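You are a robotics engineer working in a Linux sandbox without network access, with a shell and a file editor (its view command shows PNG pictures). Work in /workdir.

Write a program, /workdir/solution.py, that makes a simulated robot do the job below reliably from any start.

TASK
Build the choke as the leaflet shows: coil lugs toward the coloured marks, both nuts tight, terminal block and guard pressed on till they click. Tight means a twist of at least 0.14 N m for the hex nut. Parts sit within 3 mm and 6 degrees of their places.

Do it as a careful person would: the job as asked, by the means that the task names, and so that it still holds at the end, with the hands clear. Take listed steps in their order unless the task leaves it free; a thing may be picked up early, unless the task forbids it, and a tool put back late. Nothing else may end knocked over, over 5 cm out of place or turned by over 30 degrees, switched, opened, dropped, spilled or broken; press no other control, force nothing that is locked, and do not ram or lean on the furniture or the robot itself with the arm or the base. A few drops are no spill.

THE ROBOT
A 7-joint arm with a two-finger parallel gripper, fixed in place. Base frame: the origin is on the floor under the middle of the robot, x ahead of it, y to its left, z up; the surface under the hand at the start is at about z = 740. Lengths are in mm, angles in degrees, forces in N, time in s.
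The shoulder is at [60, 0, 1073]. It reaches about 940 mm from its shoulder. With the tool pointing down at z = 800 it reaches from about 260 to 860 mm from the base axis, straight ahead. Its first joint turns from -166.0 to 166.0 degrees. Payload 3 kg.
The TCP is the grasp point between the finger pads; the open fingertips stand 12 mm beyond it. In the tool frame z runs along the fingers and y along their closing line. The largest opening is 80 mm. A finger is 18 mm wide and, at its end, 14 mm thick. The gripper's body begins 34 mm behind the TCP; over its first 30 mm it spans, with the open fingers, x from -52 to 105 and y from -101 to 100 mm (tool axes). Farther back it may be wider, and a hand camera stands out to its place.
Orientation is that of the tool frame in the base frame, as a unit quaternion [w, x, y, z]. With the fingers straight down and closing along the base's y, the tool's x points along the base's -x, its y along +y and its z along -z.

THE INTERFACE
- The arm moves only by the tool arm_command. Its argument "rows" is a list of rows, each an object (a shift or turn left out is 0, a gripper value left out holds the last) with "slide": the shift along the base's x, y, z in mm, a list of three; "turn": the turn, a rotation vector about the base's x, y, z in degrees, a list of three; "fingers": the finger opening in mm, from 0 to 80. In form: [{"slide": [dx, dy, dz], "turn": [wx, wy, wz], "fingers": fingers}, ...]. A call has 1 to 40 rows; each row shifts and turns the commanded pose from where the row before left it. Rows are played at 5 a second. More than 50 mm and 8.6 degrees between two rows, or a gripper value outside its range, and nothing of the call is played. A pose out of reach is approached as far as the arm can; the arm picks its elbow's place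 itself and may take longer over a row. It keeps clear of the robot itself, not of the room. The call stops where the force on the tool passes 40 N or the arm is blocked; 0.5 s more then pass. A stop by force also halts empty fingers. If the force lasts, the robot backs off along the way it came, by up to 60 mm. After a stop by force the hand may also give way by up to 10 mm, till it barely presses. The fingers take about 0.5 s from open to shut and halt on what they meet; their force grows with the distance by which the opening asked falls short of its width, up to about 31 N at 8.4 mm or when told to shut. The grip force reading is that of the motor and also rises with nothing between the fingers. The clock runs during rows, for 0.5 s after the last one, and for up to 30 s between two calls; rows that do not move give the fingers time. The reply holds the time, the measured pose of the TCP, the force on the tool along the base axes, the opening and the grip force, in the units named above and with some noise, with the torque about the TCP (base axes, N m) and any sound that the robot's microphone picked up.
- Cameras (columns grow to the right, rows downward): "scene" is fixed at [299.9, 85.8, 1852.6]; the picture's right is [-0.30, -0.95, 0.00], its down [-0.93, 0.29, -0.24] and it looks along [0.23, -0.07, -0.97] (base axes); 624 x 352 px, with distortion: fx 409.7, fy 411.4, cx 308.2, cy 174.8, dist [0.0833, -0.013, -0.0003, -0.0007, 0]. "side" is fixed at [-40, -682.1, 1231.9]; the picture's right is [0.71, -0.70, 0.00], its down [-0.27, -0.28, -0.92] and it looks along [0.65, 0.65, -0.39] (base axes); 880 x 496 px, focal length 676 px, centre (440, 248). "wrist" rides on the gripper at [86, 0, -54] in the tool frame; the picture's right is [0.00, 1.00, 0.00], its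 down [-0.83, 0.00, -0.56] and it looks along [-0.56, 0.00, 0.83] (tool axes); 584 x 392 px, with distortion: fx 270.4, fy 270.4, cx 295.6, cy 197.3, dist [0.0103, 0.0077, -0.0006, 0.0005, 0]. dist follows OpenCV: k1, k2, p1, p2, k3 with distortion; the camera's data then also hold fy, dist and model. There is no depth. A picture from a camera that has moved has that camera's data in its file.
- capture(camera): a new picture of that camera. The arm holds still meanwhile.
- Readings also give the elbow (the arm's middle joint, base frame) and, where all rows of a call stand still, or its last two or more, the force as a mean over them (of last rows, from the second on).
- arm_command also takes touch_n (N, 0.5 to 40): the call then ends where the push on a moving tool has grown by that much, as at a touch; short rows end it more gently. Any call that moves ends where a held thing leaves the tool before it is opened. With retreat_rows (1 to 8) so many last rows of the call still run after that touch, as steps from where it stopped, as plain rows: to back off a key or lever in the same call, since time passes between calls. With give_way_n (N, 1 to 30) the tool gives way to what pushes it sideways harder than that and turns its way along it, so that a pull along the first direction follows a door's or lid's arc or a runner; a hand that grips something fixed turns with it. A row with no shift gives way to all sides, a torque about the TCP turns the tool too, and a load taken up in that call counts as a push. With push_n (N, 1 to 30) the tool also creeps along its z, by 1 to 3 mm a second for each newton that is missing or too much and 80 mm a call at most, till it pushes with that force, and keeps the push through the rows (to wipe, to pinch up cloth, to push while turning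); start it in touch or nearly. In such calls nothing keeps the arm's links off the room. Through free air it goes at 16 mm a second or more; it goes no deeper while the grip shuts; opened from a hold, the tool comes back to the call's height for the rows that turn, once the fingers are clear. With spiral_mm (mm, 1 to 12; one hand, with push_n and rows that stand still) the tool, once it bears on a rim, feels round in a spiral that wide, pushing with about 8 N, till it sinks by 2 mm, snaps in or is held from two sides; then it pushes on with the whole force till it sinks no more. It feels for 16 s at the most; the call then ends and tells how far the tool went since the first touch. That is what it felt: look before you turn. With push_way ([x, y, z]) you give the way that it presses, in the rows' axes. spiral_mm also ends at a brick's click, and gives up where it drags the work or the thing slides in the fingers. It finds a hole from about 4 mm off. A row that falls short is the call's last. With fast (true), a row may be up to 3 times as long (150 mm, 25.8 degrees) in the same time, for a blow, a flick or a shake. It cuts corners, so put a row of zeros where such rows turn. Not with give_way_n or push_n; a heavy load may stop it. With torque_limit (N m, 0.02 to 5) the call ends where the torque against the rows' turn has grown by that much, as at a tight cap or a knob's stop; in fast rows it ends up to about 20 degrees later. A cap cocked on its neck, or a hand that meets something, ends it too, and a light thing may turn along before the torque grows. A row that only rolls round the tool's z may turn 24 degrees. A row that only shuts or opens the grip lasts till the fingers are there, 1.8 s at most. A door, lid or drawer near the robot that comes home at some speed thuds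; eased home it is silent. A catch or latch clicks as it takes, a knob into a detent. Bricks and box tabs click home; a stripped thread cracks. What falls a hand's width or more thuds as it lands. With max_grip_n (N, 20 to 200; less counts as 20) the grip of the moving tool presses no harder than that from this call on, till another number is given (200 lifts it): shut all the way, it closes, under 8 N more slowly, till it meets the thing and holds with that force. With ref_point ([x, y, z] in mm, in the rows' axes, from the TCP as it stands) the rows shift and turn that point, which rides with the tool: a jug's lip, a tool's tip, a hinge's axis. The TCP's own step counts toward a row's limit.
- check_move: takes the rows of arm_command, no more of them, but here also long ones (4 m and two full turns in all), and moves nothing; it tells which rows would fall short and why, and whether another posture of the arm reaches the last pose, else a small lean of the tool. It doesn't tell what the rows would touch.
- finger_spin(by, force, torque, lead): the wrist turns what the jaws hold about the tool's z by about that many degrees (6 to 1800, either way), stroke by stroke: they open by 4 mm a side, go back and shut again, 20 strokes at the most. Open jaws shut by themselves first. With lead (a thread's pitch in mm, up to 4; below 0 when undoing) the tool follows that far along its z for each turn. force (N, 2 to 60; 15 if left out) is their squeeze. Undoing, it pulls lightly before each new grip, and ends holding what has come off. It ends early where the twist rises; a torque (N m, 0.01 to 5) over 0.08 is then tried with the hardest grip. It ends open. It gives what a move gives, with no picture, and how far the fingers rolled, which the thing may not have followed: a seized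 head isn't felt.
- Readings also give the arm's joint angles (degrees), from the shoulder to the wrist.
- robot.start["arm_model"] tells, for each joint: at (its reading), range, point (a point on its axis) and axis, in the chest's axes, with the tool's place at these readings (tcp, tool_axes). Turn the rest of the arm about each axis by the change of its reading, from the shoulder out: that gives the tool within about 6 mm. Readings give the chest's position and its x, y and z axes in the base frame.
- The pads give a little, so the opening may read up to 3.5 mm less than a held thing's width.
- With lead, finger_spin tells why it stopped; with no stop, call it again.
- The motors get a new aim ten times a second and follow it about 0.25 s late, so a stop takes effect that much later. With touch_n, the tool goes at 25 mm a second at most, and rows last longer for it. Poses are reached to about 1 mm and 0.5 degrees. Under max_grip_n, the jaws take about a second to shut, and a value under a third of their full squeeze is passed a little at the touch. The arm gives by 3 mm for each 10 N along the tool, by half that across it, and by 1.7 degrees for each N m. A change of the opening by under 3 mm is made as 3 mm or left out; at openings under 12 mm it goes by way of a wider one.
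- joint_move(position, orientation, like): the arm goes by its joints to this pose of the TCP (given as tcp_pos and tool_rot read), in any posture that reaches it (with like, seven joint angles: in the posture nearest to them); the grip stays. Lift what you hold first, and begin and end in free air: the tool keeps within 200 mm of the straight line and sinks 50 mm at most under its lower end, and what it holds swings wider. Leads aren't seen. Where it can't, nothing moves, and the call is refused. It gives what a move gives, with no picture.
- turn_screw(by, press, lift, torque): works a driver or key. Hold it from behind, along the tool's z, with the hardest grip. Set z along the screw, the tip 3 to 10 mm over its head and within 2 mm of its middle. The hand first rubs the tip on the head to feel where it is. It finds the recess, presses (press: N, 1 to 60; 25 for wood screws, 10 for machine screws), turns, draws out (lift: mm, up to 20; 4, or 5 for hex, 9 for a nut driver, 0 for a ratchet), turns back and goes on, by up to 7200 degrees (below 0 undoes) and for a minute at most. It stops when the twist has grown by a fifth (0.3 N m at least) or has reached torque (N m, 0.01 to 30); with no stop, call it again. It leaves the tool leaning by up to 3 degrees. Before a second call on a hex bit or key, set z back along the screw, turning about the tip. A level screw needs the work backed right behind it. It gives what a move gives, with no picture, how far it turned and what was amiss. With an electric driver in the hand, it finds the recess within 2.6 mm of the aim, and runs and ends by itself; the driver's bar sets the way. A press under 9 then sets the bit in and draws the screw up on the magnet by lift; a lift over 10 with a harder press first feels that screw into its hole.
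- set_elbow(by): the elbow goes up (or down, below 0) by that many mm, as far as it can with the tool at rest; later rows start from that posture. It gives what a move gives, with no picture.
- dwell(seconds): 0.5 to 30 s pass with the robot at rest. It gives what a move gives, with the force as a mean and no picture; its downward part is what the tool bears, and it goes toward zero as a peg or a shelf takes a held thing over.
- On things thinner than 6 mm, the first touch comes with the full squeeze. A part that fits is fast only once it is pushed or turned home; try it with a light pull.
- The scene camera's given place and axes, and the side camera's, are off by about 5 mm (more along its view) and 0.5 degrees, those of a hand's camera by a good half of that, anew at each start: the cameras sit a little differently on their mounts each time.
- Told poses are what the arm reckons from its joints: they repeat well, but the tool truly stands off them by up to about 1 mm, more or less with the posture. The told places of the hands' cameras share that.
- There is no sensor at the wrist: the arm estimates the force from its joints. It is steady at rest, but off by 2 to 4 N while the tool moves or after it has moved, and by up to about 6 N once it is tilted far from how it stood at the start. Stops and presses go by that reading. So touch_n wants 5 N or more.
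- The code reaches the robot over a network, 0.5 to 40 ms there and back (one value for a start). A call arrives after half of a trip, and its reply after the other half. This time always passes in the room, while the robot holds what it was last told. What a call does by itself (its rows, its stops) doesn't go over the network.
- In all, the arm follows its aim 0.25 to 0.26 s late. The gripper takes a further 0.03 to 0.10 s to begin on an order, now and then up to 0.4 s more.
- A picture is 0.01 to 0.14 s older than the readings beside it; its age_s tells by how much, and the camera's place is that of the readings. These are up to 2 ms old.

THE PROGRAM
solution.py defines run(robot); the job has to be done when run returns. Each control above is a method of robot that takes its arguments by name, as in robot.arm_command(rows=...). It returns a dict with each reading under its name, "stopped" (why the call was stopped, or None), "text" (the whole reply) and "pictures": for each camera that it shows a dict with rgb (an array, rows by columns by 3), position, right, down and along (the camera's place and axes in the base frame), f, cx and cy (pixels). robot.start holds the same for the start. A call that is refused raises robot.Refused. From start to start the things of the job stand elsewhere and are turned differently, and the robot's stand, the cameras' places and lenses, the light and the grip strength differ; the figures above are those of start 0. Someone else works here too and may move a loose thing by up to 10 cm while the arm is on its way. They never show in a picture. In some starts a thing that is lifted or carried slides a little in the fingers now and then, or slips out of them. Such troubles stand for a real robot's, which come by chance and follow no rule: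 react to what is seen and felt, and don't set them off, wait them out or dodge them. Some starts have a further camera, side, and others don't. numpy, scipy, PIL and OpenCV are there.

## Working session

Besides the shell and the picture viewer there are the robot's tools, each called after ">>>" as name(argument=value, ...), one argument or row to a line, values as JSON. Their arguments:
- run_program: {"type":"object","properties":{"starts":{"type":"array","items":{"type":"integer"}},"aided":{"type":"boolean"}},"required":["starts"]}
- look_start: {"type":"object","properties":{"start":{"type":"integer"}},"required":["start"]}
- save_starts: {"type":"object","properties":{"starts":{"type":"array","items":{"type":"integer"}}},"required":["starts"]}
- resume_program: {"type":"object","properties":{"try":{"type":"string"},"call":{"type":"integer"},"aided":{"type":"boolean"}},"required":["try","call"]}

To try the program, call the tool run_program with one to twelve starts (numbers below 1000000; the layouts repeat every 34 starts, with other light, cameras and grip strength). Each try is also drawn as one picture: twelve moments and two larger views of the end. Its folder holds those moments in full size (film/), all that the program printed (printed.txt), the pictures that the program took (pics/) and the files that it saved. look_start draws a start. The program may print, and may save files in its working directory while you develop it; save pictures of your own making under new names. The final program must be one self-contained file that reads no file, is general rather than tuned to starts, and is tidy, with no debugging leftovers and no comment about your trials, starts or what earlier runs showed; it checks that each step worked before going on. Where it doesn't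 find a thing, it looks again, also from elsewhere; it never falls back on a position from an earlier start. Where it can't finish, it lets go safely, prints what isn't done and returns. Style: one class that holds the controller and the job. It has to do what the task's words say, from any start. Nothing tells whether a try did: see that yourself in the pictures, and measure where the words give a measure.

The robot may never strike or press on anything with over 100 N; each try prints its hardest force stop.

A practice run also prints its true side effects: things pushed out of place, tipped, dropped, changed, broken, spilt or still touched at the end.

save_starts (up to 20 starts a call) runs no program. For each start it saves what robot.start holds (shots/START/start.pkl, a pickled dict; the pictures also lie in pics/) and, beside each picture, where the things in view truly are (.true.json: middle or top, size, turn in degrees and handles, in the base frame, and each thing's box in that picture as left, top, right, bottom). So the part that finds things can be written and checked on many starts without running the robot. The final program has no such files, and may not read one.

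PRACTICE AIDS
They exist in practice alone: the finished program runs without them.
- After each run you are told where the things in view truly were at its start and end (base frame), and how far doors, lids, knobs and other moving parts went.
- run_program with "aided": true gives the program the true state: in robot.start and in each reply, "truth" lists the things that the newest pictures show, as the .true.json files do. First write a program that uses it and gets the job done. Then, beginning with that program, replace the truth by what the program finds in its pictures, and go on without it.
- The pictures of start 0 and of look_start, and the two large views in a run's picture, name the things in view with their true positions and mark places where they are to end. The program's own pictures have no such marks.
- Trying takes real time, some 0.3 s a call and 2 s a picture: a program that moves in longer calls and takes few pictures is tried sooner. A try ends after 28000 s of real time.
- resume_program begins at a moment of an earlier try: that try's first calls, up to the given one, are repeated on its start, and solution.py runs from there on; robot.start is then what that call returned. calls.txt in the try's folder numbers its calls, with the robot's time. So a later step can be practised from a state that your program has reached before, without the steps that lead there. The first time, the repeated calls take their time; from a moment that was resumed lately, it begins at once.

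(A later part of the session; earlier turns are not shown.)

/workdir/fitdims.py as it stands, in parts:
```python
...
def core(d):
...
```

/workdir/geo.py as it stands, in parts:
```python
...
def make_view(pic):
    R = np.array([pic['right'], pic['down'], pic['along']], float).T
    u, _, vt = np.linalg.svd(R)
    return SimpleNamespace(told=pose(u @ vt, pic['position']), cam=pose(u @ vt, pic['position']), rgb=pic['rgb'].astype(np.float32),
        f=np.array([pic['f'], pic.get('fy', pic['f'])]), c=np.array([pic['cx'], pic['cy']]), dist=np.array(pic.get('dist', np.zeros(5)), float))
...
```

View /workdir/v/a.png

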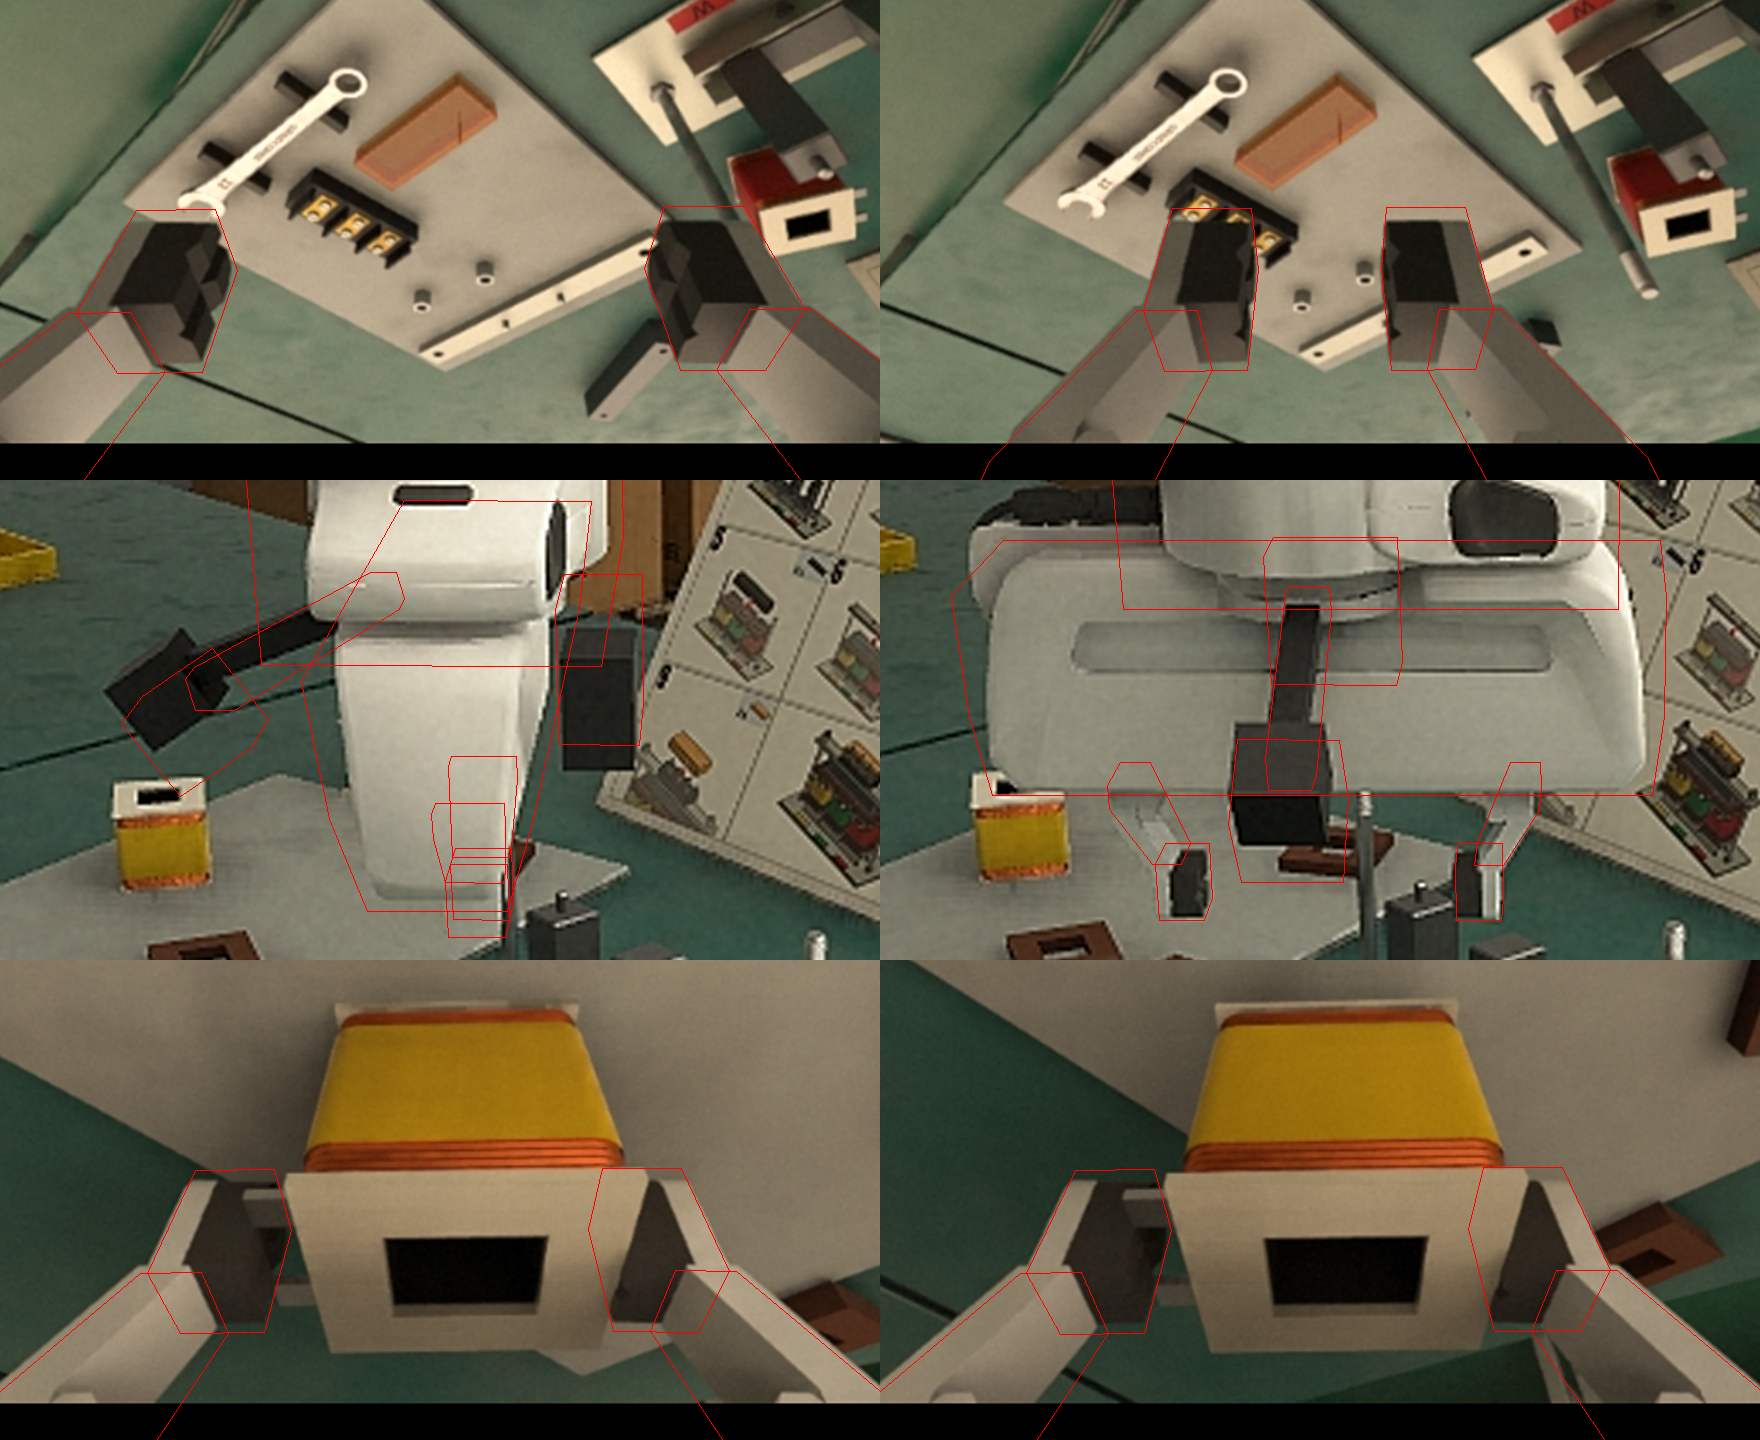

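```bash
cd /workdir
mkdir -p src; cat > src/a_geometry.py <<'E'
"""Builds the three-phase choke that the leaflet shows, guided by the wrist camera.

Lengths are in mm and angles in degrees unless a name says otherwise.  A pose is a 4x4 matrix.
"""
from functools import lru_cache
from types import SimpleNamespace

import cv2
import numpy as np
from scipy.spatial import ConvexHull
from scipy.spatial.transform import Rotation

UP = np.array([0., 0., 1.])


# ---------------------------------------------------------------- poses

def pose(rot=None, pos=(0, 0, 0)):
    T = np.eye(4)
    if rot is not None:
        T[:3, :3] = rot
    T[:3, 3] = pos
    return T


def shift(x=0., y=0., z=0.):
    return pose(None, (x, y, z))


def turn(axis, degrees):
    i, j = {'x': (1, 2), 'y': (2, 0), 'z': (0, 1)}[axis]
    c, s = np.cos(np.radians(degrees)), np.sin(np.radians(degrees))
    T = np.eye(4)
    T[i, i], T[i, j], T[j, i], T[j, j] = c, -s, s, c
    return T


def inv(T):
    return pose(T[:3, :3].T, -T[:3, :3].T @ T[:3, 3])


def apply(T, points):
    return np.asarray(points, float) @ T[:3, :3].T + T[:3, 3]


def rotation(vector):
    return cv2.Rodrigues(np.radians(np.asarray(vector, float)))[0]


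def rotvec(R):
    return np.degrees(Rotation.from_matrix(R[:3, :3]).as_rotvec())


def twist(x):
    return pose(rotation(x[3:]), x[:3])


def untwist(T):
    return np.r_[T[:3, 3], rotvec(T)]


def step_between(A, B):
    """The shift and the turn, along the base's axes, that take pose A to pose B."""
    return np.r_[B[:3, 3] - A[:3, 3], rotvec(B[:3, :3] @ A[:3, :3].T)]


def stepped(T, step):
    return pose(rotation(step[3:]) @ T[:3, :3], T[:3, 3] + step[:3])


def unit(v):
    return v / (np.linalg.norm(v, axis=-1, keepdims=True) + 1e-12)


def angle(a, b):
    return np.degrees(np.arccos(np.clip(unit(a) @ unit(b), -1, 1)))


def swing(a, b):
    """The smallest turn that takes direction a to direction b, as a rotation vector."""
    return unit(np.cross(a, b)) * angle(a, b)


def heading(v):
    return np.degrees(np.arctan2(v[1], v[0]))


def wrap(degrees, middle=0.):
    return (degrees - middle + 180) % 360 - 180 + middle


def gap(A, B):
    return np.linalg.norm(A[:3, 3] - B[:3, 3])


# ---------------------------------------------------------------- shapes

def rect(x, y, w, d):
    return [(x - w / 2, y - d / 2), (x + w / 2, y - d / 2), (x + w / 2, y + d / 2), (x - w / 2, y + d / 2)]


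def ngon(x, y, r, n=8, start=0.):
    return [(x + r * np.cos(a), y + r * np.sin(a)) for a in np.radians(start + np.arange(n) * 360 / n)]


def prism(corners, z0, z1):
    """The corners of an upright prism: those of its foot, then those of its top."""
    return np.array([(*p, z) for z in (z0, z1) for p in corners], float)


def taper(*levels):
    """The corners of a solid between rectangles given as (z, x0, x1, y0, y1)."""
    return np.array([(x, y, z) for z, x0, x1, y0, y1 in levels
                     for x, y in ((x0, y0), (x1, y0), (x1, y1), (x0, y1))], float)


def loop(corners, z):
    return [((*a, z), (*b, z)) for a, b in zip(corners, corners[1:] + corners[:1])]


def cage(solid):
    """The edges of a prism or a taper."""
    n = len(solid) // 2
    return [(solid[a], solid[b]) for i in range(n)
            for a, b in ((i, (i + 1) % n), (n + i, n + (i + 1) % n), (i, n + i))]


def along_lines(lines, spacing):
    """Points spread along the lines, and the line's direction at each."""
    lines = np.array(lines, float)
    span = lines[:, 1] - lines[:, 0]
    counts = np.maximum(1, np.round(np.linalg.norm(span, axis=1) / spacing - .3)).astype(int)
    which = np.repeat(np.arange(len(lines)), counts)
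    part = np.concatenate([(np.arange(n) + .75) / (n + .5) for n in counts])
    return lines[which, 0] + span[which] * part[:, None], unit(span[which])


def make_shape(solids, lines=None, posts=(), spacing=3.):
    """A body made of convex solids.  Lines and round posts (x, y, r, z0, z1) are what a camera sees of it."""
    faces = [np.unique(ConvexHull(s).equations.round(5), axis=0) for s in solids]
    most = max(map(len, faces))
    frame = [edge for s in solids for edge in cage(s)]
    corners = np.concatenate(solids)
    points, directions = along_lines(lines or frame, spacing)
    return SimpleNamespace(
        solids=solids, corners=corners, low=corners.min(0), high=corners.max(0),
        planes=np.array([np.r_[f, np.tile(f[:1], (most - len(f), 1))] for f in faces]),
        frame=np.r_[corners, along_lines(frame, max(spacing, 4.))[0]],
        radius=np.linalg.norm(corners, axis=1).max(),
        points=points, directions=directions, posts=posts)


def outside(shape, points):
    """How far each point, given in the shape's frame, is outside it at least."""
    return (shape.planes[..., :3] @ points.T + shape.planes[..., 3:]).max(1).min(0)


def clearance(a, A, b, B, enough=30.):
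    """The room between shape a at pose A and shape b at pose B; below 0 where they overlap."""
    room = enough
    if gap(A, B) < a.radius + b.radius + enough:
        for shape, points in ((b, apply(inv(B) @ A, a.frame)), (a, apply(inv(A) @ B, b.frame))):
            near = ((points > shape.low - enough) & (points < shape.high + enough)).all(1)
            if near.any():
                room = min(room, outside(shape, points[near]).min())
    return room


def hidden(shape, eye, points, grow):
    """Which points the shape, grown by some mm, hides from the eye (all in the shape's frame)."""
    normals = shape.planes[..., :3]
    room = (grow - shape.planes[..., 3] - normals @ eye)[..., None]
    rate = normals @ (points - eye).T
    rate[np.abs(rate) < 1e-9] = 1e-9
    reach = room / rate
    enter = np.where(rate < 0, reach, 0).max(1).clip(0, None)
    leave = np.where(rate > 0, reach, 1).min(1).clip(None, 1)
    return (enter < leave).any(0)


def outline(shape, eye):
    """The points and directions of a shape's edges, with the sides of its posts as seen from the eye."""
    points, directions = [shape.points], [shape.directions]
    for x, y, r, z0, z1 in shape.posts:
        toward = eye[:2] - (x, y)
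        half = np.arccos(min(r / (np.linalg.norm(toward) + 1e-9), 1))
        z = np.linspace(z0, z1, max(3, int((z1 - z0) / 3)))
        for a in np.arctan2(toward[1], toward[0]) + np.array([-half, half]):
            points.append(np.c_[np.full(len(z), x + r * np.cos(a)), np.full(len(z), y + r * np.sin(a)), z])
            directions.append(np.tile(UP, (len(z), 1)))
    return np.concatenate(points), np.concatenate(directions)


E
cat > src/b_parts.py <<'E'
# ---------------------------------------------------------------- the parts and the hand

LIMB_X = {'yellow': -62., 'green': 0., 'red': 62.}
STUD_X, STUD_TOP, LIMB_TOP, PIN_TOP = 105., 137., 89., 98.
THREAD_PITCH = 1.25
BOARD_TOP = 8.


def core_shape():
    """The origin lies on the bench under the middle limb; the marks are on the side of -y."""
    plate = rect(0, 0, 250, 90)
    solids = [prism(plate, 0, 5), prism(rect(0, 0, 146, 24), 5, 27)]
    solids += [prism(rect(0, side * 13.5, 166, 3), 5, 24) for side in (-1, 1)]
    lines, posts = loop(plate, 5), []
    for x in LIMB_X.values():
        solids.append(prism(rect(x, 0, 22, 24), 27, LIMB_TOP))
        lines += cage(solids[-1]) + loop(rect(x, -37, 36, 15.2), 5)
    for side in (-1, 1):
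        solids += [prism(ngon(side * STUD_X, 0, 4), 5, STUD_TOP), prism(ngon(side * 62, 0, 3), LIMB_TOP, PIN_TOP)]
        lines += loop(ngon(side * STUD_X, 0, 3.1, 10), STUD_TOP) + loop(ngon(side * 62, 0, 2.8), PIN_TOP)
        posts += [(side * STUD_X, 0, 3.9, 16, STUD_TOP - 3), (side * 62, 0, 2.9, LIMB_TOP + 2, PIN_TOP - 2)]
    return make_shape(solids, lines, posts)


def collar_shape():
    walls = [rect(side * 18.3, 0, 13.4, 52) for side in (-1, 1)] + [rect(0, side * 19.3, 50, 13.4) for side in (-1, 1)]
    lines = cage(prism(rect(0, 0, 50.2, 52.2), -3.9, 3.9)) + cage(prism(rect(0, 0, 23.1, 25.1), -3.9, 3.9))
    return make_shape([prism(wall, -4, 4) for wall in walls], lines, spacing=2.5)


def coil_shape():
    """The lugs stand out toward -y, under the top flange."""
    flange = rect(0, 0, 48, 50)
    lugs = [rect(side * 12, -29, 7.2, 10) for side in (-1, 1)]
    solids = [prism(flange, 21.5, 23), prism(flange, -23, -21.5), prism(rect(0, 0, 45, 47), -21.5, 21.5)]
    lines = loop(flange, 23) + loop(rect(0, 0, 22.6, 24.6), 23) + loop(flange, -22)
    return make_shape(solids + [prism(lug, 17.3, 18.3) for lug in lugs],
                      lines + [edge for lug in lugs for edge in loop(lug, 18.3)], spacing=2.5)


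def yoke_shape():
    body = prism(rect(0, 0, 146, 24), -10.9, 10.9)
    holes = [edge for x in (-62, 62) for z in (-11, 11) for edge in loop(ngon(x, 0, 3.3, 12), z)]
    return make_shape([body], cage(body) + holes)


def bar_shape():
    body = prism(rect(0, 0, 236, 23.8), -4, 4)
    pegs = [ngon(x, 0, 2.9, 10) for x in (-28, 28)]
    lines = cage(body) + [edge for peg in pegs for edge in loop(peg, 10.3)]
    lines += [edge for x in (-STUD_X, STUD_X) for z in (-4, 4) for edge in loop(ngon(x, 0, 4.6, 16), z)]
    return make_shape([body] + [prism(peg, 4, 10.5) for peg in pegs], lines, [(x, 0, 2.9, 5, 9) for x in (-28, 28)])


def nut_shape():
    """Two of its flats face along y."""
    body = prism(ngon(0, 0, 7.5, 6), -6, 6)
    bore = ngon(0, 0, 4.2, 16)
    return make_shape([body], cage(body) + loop(bore, -6) + loop(bore, 6), spacing=1.6)


def block_shape():
    solids = [prism(rect(0, 0, 90, 32), -7, 7)] + [prism(rect(x, 0, 3, 25.8), 7, 17) for x in (-40, -13.5, 13.5, 40)]
    lines = [edge for s in solids for edge in cage(s)]
    for x in (-27, 0, 27):
        lines += loop(rect(x, 0, 12.4, 24.3), 8.4)
        solids += [prism(ngon(x, y, 4.2), 7, 12) for y in (-6, 6)]
    return make_shape(solids, lines)


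def guard_shape():
    return make_shape([prism(rect(0, 0, 89.9, 33), -7.4, 7.4)])


def turns(axis, count):
    return [turn(axis, k * 360 / count) for k in range(count)]


def both_ways_up(poses):
    return poses + [T @ turn('x', 180) for T in poses]


def kind(shape, alike, grips):
    """alike: the turns that leave it the same; grips: (closing direction, width, point between the pads)."""
    return SimpleNamespace(shape=shape, alike=alike,
                           grips=[(np.array(d, float), w, np.array(p, float)) for d, w, p in grips])


X, Y, Z, MIDDLE = (1, 0, 0), (0, 1, 0), (0, 0, 1), (0, 0, 0)
KINDS = {
    'core': kind(core_shape(), [np.eye(4)], []),
    'collar': kind(collar_shape(), both_ways_up(turns('z', 2)), [(Y, 52, MIDDLE), (X, 50, MIDDLE)]),
    'coil': kind(coil_shape(), [np.eye(4)], [(Y, 59, (0, -4.5, 17)), (X, 48, (0, 0, 14))]),
    'yoke': kind(yoke_shape(), both_ways_up(turns('z', 2)), [(Y, 24, MIDDLE), (Z, 22, MIDDLE)]),
    'bar': kind(bar_shape(), turns('z', 2), [(Y, 24, MIDDLE)]),
    'nut': kind(nut_shape(), both_ways_up(turns('z', 6)),
                [(T[:3, 1], 13, MIDDLE) for T in turns('z', 6)[:3]] + [(T[:3, 0], 15, MIDDLE) for T in turns('z', 6)[:3]]),
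    'block': kind(block_shape(), turns('z', 2), [(Y, 32, MIDDLE)]),
    'guard': kind(guard_shape(), turns('z', 2), [(Y, 33, MIDDLE)]),
}


def step(name, kind, seat, rim, on='core', colour=None):
    """seat: the part's place in the core's frame; rim: the height at which it meets what guides it there."""
    return SimpleNamespace(name=name, kind=kind, seat=shift(*seat), rim=rim, on=on, colour=colour)


STEPS = (
    [step(f'lower collar at the {c} mark', 'collar', (x, 0, 31), LIMB_TOP) for c, x in LIMB_X.items()]
    + [step(f'{c} coil', 'coil', (x, 0, 58), LIMB_TOP, colour=c) for c, x in LIMB_X.items()]
    + [step(f'upper collar at the {c} mark', 'collar', (x, 0, 85), LIMB_TOP) for c, x in LIMB_X.items()]
    + [step('iron yoke', 'yoke', (0, 0, 100), PIN_TOP), step('clamp bar', 'bar', (0, 0, 115), STUD_TOP)]
    + [step(f'nut at the {c} end', 'nut', (x, 0, 125), STUD_TOP) for c, x in (('yellow', -STUD_X), ('red', STUD_X))]
    + [step('terminal block', 'block', (0, 0, 126), 126., on='bar'),
       step('terminal guard', 'guard', (0, 0, 140.5), 143., on='block')])

DOWN = turn('y', 180)
FINGERTIP, PAD_MIDDLE = 12., 3.
CAMERA = shift(85.4, 0, -54.4) @ turn('y', -34.27) @ turn('z', 90)
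PALM = make_shape([
    taper((-34, -17, 17, -101, 100), (-62, -24, 24, -104, 102)),
    taper((-62, -24, 24, -104, 102), (-100, -31, 31, -104, 102)),
    taper((-43, -52, -24, -22, 22), (-88, -52, -24, -22, 22)),
    apply(CAMERA, prism(rect(0, 0, 26, 26), -25, 0)),
    taper((-61, 78, 90, -6, 6), (-85, 18, 30, -6, 6)),
    taper((-100, -46, 46, -90, 50), (-160, -46, 46, -90, 50)),
    prism(ngon(0, 0, 56), -285, -160)], spacing=8.)


@lru_cache(maxsize=None)
def fingers(opening):
    pieces = (taper((FINGERTIP, -9, 9, 0, 14), (-7, -9, 9, 0, 15)),
              taper((-7, -9, 9, 6, 15), (-26, -10.5, 10.5, 17, 26.5)),
              taper((-26, -10.5, 10.5, 17, 26.5), (-34, -10.5, 10.5, 0, 26.5)))
    return make_shape([(piece + (0, opening / 2, 0)) * (1, side, 1) for piece in pieces for side in (-1, 1)])


def thing(kind, T, colour=None, shape=None, margin=3.):
    """Something in the room; margin is the room that the hand leaves around it."""
    return SimpleNamespace(kind=kind, pose=T, colour=colour, shape=shape or KINDS[kind].shape, margin=margin)


E
cat > src/c_vision.py <<'E'
# ---------------------------------------------------------------- fitting shapes to pictures

def make_view(picture, mount, opening):
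    """A wrist picture.  mount: how the camera truly sits against its told place."""
    u, _, vt = np.linalg.svd(np.array([picture['right'], picture['down'], picture['along']], float).T)
    told = pose(u @ vt, picture['position'])
    return SimpleNamespace(
        rgb=picture['rgb'], told=told, camera=told @ mount, tool=told @ inv(CAMERA), opening=round(opening),
        size=np.array(picture['rgb'].shape[1::-1]), centre=np.array([picture['cx'], picture['cy']]),
        focal=np.array([picture['f'], picture.get('fy', picture['f'])]),
        dist=np.array(picture.get('dist', np.zeros(5)), float), blockers=[])


def lens(view, points):
    """The pixels of points given in the camera's frame."""
    x, y = np.moveaxis(np.clip(points[..., :2] / np.maximum(points[..., 2:], 1.), -3, 3), -1, 0)
    k1, k2, p1, p2, k3 = view.dist
    r2 = np.minimum(x * x + y * y, 2.2)
    gain = 1 + r2 * (k1 + r2 * (k2 + r2 * k3))
    return view.centre + view.focal * np.stack([x * gain + 2 * p1 * x * y + p2 * (r2 + 2 * x * x),
                                                y * gain + p1 * (r2 + 2 * y * y) + 2 * p2 * x * y], -1)


def project(view, points):
    return lens(view, apply(inv(view.camera), points))


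def sample(image, pixels):
    """The image's values at a grid of pixels."""
    return cv2.remap(image, np.asarray(pixels, np.float32), None, cv2.INTER_LINEAR, borderMode=cv2.BORDER_REPLICATE)


def in_sight(view, points, others=()):
    """Which points of the room are in the picture, with neither the hand nor another thing before them."""
    local = apply(inv(view.camera), points)
    pixels = lens(view, local)
    seen = (local[:, 2] > 25) & (pixels > 4).all(1) & (pixels < view.size - 5).all(1)
    eye = view.camera[:3, 3]
    blockers = [(fingers(view.opening), view.tool, 1.)] + [(o.shape, o.pose, .8) for o in (*view.blockers, *others)]
    for shape, T, grow in blockers:
        if seen.any():
            rays = points[seen] - eye
            nearest = np.clip(rays @ (T[:3, 3] - eye) / (rays * rays).sum(1), 0, 1)
            if np.linalg.norm(eye + rays * nearest[:, None] - T[:3, 3], axis=1).min() < shape.radius + 2:
                seen[seen] = ~hidden(shape, apply(inv(T), eye), apply(inv(T), points[seen]), grow)
    return seen


def seen_edges(view, shape, T, others=()):
    """The points and directions, in its own frame, of those edges of a shape that the view shows."""
    eye = apply(inv(T), view.camera[:3, 3])
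    points, directions = outline(shape, eye)
    seen = ~hidden(shape, eye, points, -.3)
    seen[seen] = in_sight(view, apply(T, points[seen]), others)
    return points[seen], directions[seen]


def match_edges(view, C, points, directions, reach):
    """Looks across each edge for the picture's edge, at most reach pixels off.  C: the shape in the camera's frame.

    Gives the pixels found, the normals, and a weight from 0 to 1 for how plain each edge is.
    """
    pixels = lens(view, apply(C, points))
    tangent = unit(lens(view, apply(C, points + .5 * directions)) - pixels)
    normal = tangent[:, ::-1] * (1, -1)
    across = np.arange(-reach - 1.5, reach + 1.6, .5)
    grid = pixels[:, None] + across[None, :, None] * normal[:, None]
    profile = sum(sample(view.rgb, grid + k * tangent[:, None]).astype(np.float32) for k in (-1, 0, 1)) / 3
    profile = (profile[:, 2:] + 2 * profile[:, 1:-1] + profile[:, :-2]) / 4
    slope = np.linalg.norm(profile[:, 2:] - profile[:, :-2], axis=2)
    across, inner = across[3:-3], slope[:, 1:-1]
    peak = (inner >= slope[:, :-2]) & (inner > slope[:, 2:])
    best = (peak * inner / (inner + 15) * np.exp(-(across / reach) ** 2)).argmax(1)
    rows = np.arange(len(best))
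    a, b, c = slope[rows, best], slope[rows, best + 1], slope[rows, best + 2]
    offset = across[best] + .25 * np.clip((a - c) / np.minimum(a - 2 * b + c, -1e-6), -1, 1)
    return pixels + offset[:, None] * normal, normal, peak[rows, best] * b * b / (b * b + 50)


def edge_terms(view, C, points, found, normal):
    """The misses in pixels, and how they change with a twist of the shape and with one of the camera."""
    local = apply(C, points)
    miss = ((lens(view, local) - found) * normal).sum(1)
    side = normal * view.focal / local[:, 2:]
    push = np.c_[side, -(side * local[:, :2]).sum(1) / local[:, 2]]
    own = push @ C[:3, :3]
    return miss, np.c_[own, np.radians(np.cross(points, own))], -np.c_[push, np.radians(np.cross(local, push))]


LOOSE = (30, 30, 30, 30, 30, 30)


def fit(shape, T, views, reaches=(4, 2.5, 1.5), spread=LOOSE, others=(), expected=None):
    """Moves a shape from pose T till its edges lie on those in the views.

    spread: how far it may plausibly be from the expected pose, along and about its own axes.
    Gives the pose and the share of its edges in sight that were found.
    """
    expected = T if expected is None else expected
    stiffness = np.diag(.5 / np.square(spread))
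    share = 0.
    for reach in reaches:
        matches = []
        for view in views:
            points, directions = seen_edges(view, shape, T, others)
            if len(points) > 8:
                matches.append((view, points, *match_edges(view, inv(view.camera) @ T, points, directions, reach)))
        if not matches:
            return T, 0.
        plain = np.concatenate([m[4] for m in matches])
        for _ in range(3):
            terms = [edge_terms(view, inv(view.camera) @ T, points, found, normal)
                     for view, points, found, normal, _ in matches]
            miss, J = (np.concatenate([t[k] for t in terms]) for k in (0, 1))
            weighted = J.T * plain / (1 + (miss / (reach / 4)) ** 2)
            T = T @ twist(-np.linalg.solve(weighted @ J + stiffness,
                                           weighted @ miss + stiffness @ untwist(inv(expected) @ T)))
        share = (plain * np.exp(-(miss / .8) ** 2)).mean()
    return T, share


def calibrate(core, T, views, mount):
    """Finds the core's pose together with how the camera sits on the hand, from views all round the core."""
    stiffness = np.diag(.5 / np.square([30, 30, 2, .2, .2, 30, 3, 3, 3, .4, .4, .4]))
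    expected = T
    for reach in (6, 4, 3, 2, 1.5, 1.5):
        matches = []
        for view in views:
            view.camera = view.told @ mount
            points, directions = seen_edges(view, core, T)
            if len(points) > 8:
                matches.append((view, points, *match_edges(view, inv(view.camera) @ T, points, directions, reach)))
        plain = np.concatenate([m[4] for m in matches])
        for _ in range(3):
            terms = [edge_terms(view, inv(view.told @ mount) @ T, points, found, normal)
                     for view, points, found, normal, _ in matches]
            miss, J = np.concatenate([t[0] for t in terms]), np.concatenate([np.c_[t[1], t[2]] for t in terms])
            weighted = J.T * plain / (1 + (miss / (reach / 4)) ** 2) / 10
            off = np.r_[untwist(inv(expected) @ T), untwist(mount)]
            change = -np.linalg.solve(weighted @ J + stiffness, weighted @ miss + stiffness @ off)
            T, mount = T @ twist(change[:6]), mount @ twist(change[6:])
    return T, mount, (plain * np.exp(-(miss / .8) ** 2)).mean()


E
cat > src/e_arm.py <<'E'
# ---------------------------------------------------------------- the arm

def make_arm(start):
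    model, chest = start['arm_model'], np.array(start['chest position'], float)
    u, _, vt = np.linalg.svd(np.array(model['tool_axes'], float).T)
    return SimpleNamespace(at=np.array(model['at'], float), range=np.array(model['range'], float),
                           points=np.array(model['point'], float) + chest, axes=unit(np.array(model['axis'], float)),
                           tool=pose(u @ vt, np.array(model['tcp']) + chest))


def forward(arm, joints):
    """For each row of joint angles: the tool's turn and place, and a point and the axis of each joint."""
    R, p = np.tile(np.eye(3), (len(joints), 1, 1)), np.zeros((len(joints), 3))
    points, axes = [], []
    for point, axis, change in zip(arm.points, arm.axes, np.radians(joints - arm.at).T):
        points.append(R @ point + p)
        axes.append(R @ axis)
        K = np.cross(np.eye(3), axis)
        R = R @ (np.eye(3) + np.sin(change)[:, None, None] * K + (1 - np.cos(change))[:, None, None] * (K @ K))
        p = points[-1] - R @ point
    return R @ arm.tool[:3, :3], R @ arm.tool[:3, 3] + p, np.stack(points, 1), np.stack(axes, 1)


def polar(arm, T):
    """A tool pose as azimuth, radius and height about the shoulder, the wrist's roll, and the lean (two numbers)."""
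    out = T[:3, 3] - arm.points[0]
    local = (turn('z', -heading(out)) @ T)[:3, :3]
    lean = swing(-UP, local[:, 2])
    roll = wrap(heading(-(rotation(-lean) @ local)[:, 0]), -arm.range[6].mean())
    return np.array([heading(out), np.hypot(*out[:2]), T[2, 3], roll, *lean[:2]])


def from_polar(arm, values):
    azimuth, radius, z, roll, *lean = values
    return (shift(*arm.points[0, :2]) @ turn('z', azimuth) @ pose(rotation([*lean, 0]), (radius, 0, z))
            @ turn('z', roll) @ DOWN)


def postures(arm, poses):
    """The joint angles for each tool pose, elbow up, and the degrees left to the nearest joint's limit.

    A pose out of reach has less than none left.
    """
    poses = np.array(poses)
    joints = np.array([[p[0], 20, 0, 110, 0, 50, -p[3]] for p in (polar(arm, T) for T in poses)], float)
    low, high = arm.range.T + ([0, 0, 0, 22, 0, 0, 0], [0] * 7)
    freedom = np.array([1, 1, .1, 1, 1, 1, 1])
    for _ in range(30):
        R, p, points, axes = forward(arm, joints)
        error = np.c_[(poses[:, :3, 3] - p) / 300,
                      Rotation.from_matrix(poses[:, :3, :3] @ R.transpose(0, 2, 1)).as_rotvec()]
        J = np.concatenate([np.cross(axes, p[:, None] - points) / 300, axes], 2)
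        solved = np.linalg.solve((J * freedom[:, None]).transpose(0, 2, 1) @ J + 1e-3 * np.eye(6), error[..., None])
        change = np.degrees((J @ solved)[..., 0] * freedom)
        change *= np.minimum(1, 25 / (np.abs(change).max(1, keepdims=True) + 1e-9))
        joints = np.clip(joints + change, low - 3, high + 3)
    spare = np.minimum(joints - low, high - joints).min(1)
    return joints, np.where(np.linalg.norm(error, axis=1) < .004, spare, -10.)


def forearms(arm, joints):
    """For each posture, the middles of balls that cover the wrist and the forearm."""
    _, _, points, axes = forward(arm, joints)
    wrist, elbow, side = points[:, 5], points[:, 3], axes[:, 5]
    return np.stack([wrist + k * (elbow - wrist) + s * side for k, s in
                     ((0, -65), (0, 0), (0, 65), (.25, -45), (.25, 45), (.5, 0), (.75, 0), (1, 0))], 1)


FOREARM_RADIUS = 62.


E
cat > mk.py <<'E'
import glob
open('/workdir/sol.py','w').write(''.join(open(f).read() for f in sorted(glob.glob('/workdir/src/*.py'))))
E
python3 mk.py; python3 -c "
from sol import *
import pickle,time
np.set_printoptions(suppress=True,precision=2)
s=pickle.load(open('shots/0/start.pkl','rb')); arm=make_arm(s)
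print(CAMERA)
Ts=[shift(570.5,364.6,790.6)@turn('z',147.4)@DOWN,shift(786,-345,862)@DOWN,shift(670,-102,866)@turn('z',-90)@DOWN,shift(300,0,752)@DOWN]
for r,l in ((790,0),(800,0),(830,10),(830,20),(860,30),(870,30),(870,40),(883,45),(883,55)): Ts.append(from_polar(arm,[0,r,760,0,0,-l]))
Ts.append(from_polar(arm,[20,550,815,45,-45,-45]))
t=time.time(); q,sp=postures(arm,Ts); print(time.time()-t); print(np.c_[q,sp]); print(polar(arm,Ts[-1]),Ts[-2][:3,2])
"
```

```text
[[  0.    -0.83  -0.56  85.4 ]
 [  1.     0.     0.     0.  ]
 [  0.    -0.56   0.83 -54.4 ]
 [  0.     0.     0.     1.  ]]
0.012801408767700195
[[  35.53   37.75   -0.    108.77    0.     33.48 -111.87   61.25]
 [ -25.41   69.51   -0.     38.08    0.     72.41  -25.41   10.08]
 [  -9.5    27.83   -0.    112.15    0.     40.03   80.51   38.49]
 [   0.     16.91    0.    177.     -0.    -14.85    0.01  -10.  ]
 [   0.     73.79   -0.     45.37    0.     60.84    0.     17.37]
 [   0.     83.85   -0.01   26.75    0.01   69.36    0.     -1.25]
 [   0.     81.88   -0.     33.1     0.     55.02    0.      5.1 ]
 [   0.     70.55   -0.     58.21    0.     31.25    0.     28.45]
 [   0.     76.63   -0.     51.23    0.     22.14    0.01   22.37]
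 [   0.     81.33   -0.     42.27    0.     26.4     0.01   14.27]
 [   0.     79.01   -0.     52.08    0.      8.91    0.01   19.99]
 [   0.     85.23   -0.01   43.      0.      6.76    0.     13.77]
 [   0.     89.93   -0.01   40.16    0.01   -5.09    0.      9.07]
 [  37.81   28.33   -6.69  131.56 -111.85   51.37   70.4    42.44]]
[ 20. 550. 815.  45. -45. -45.] [ 0.82  0.   -0.57]
```

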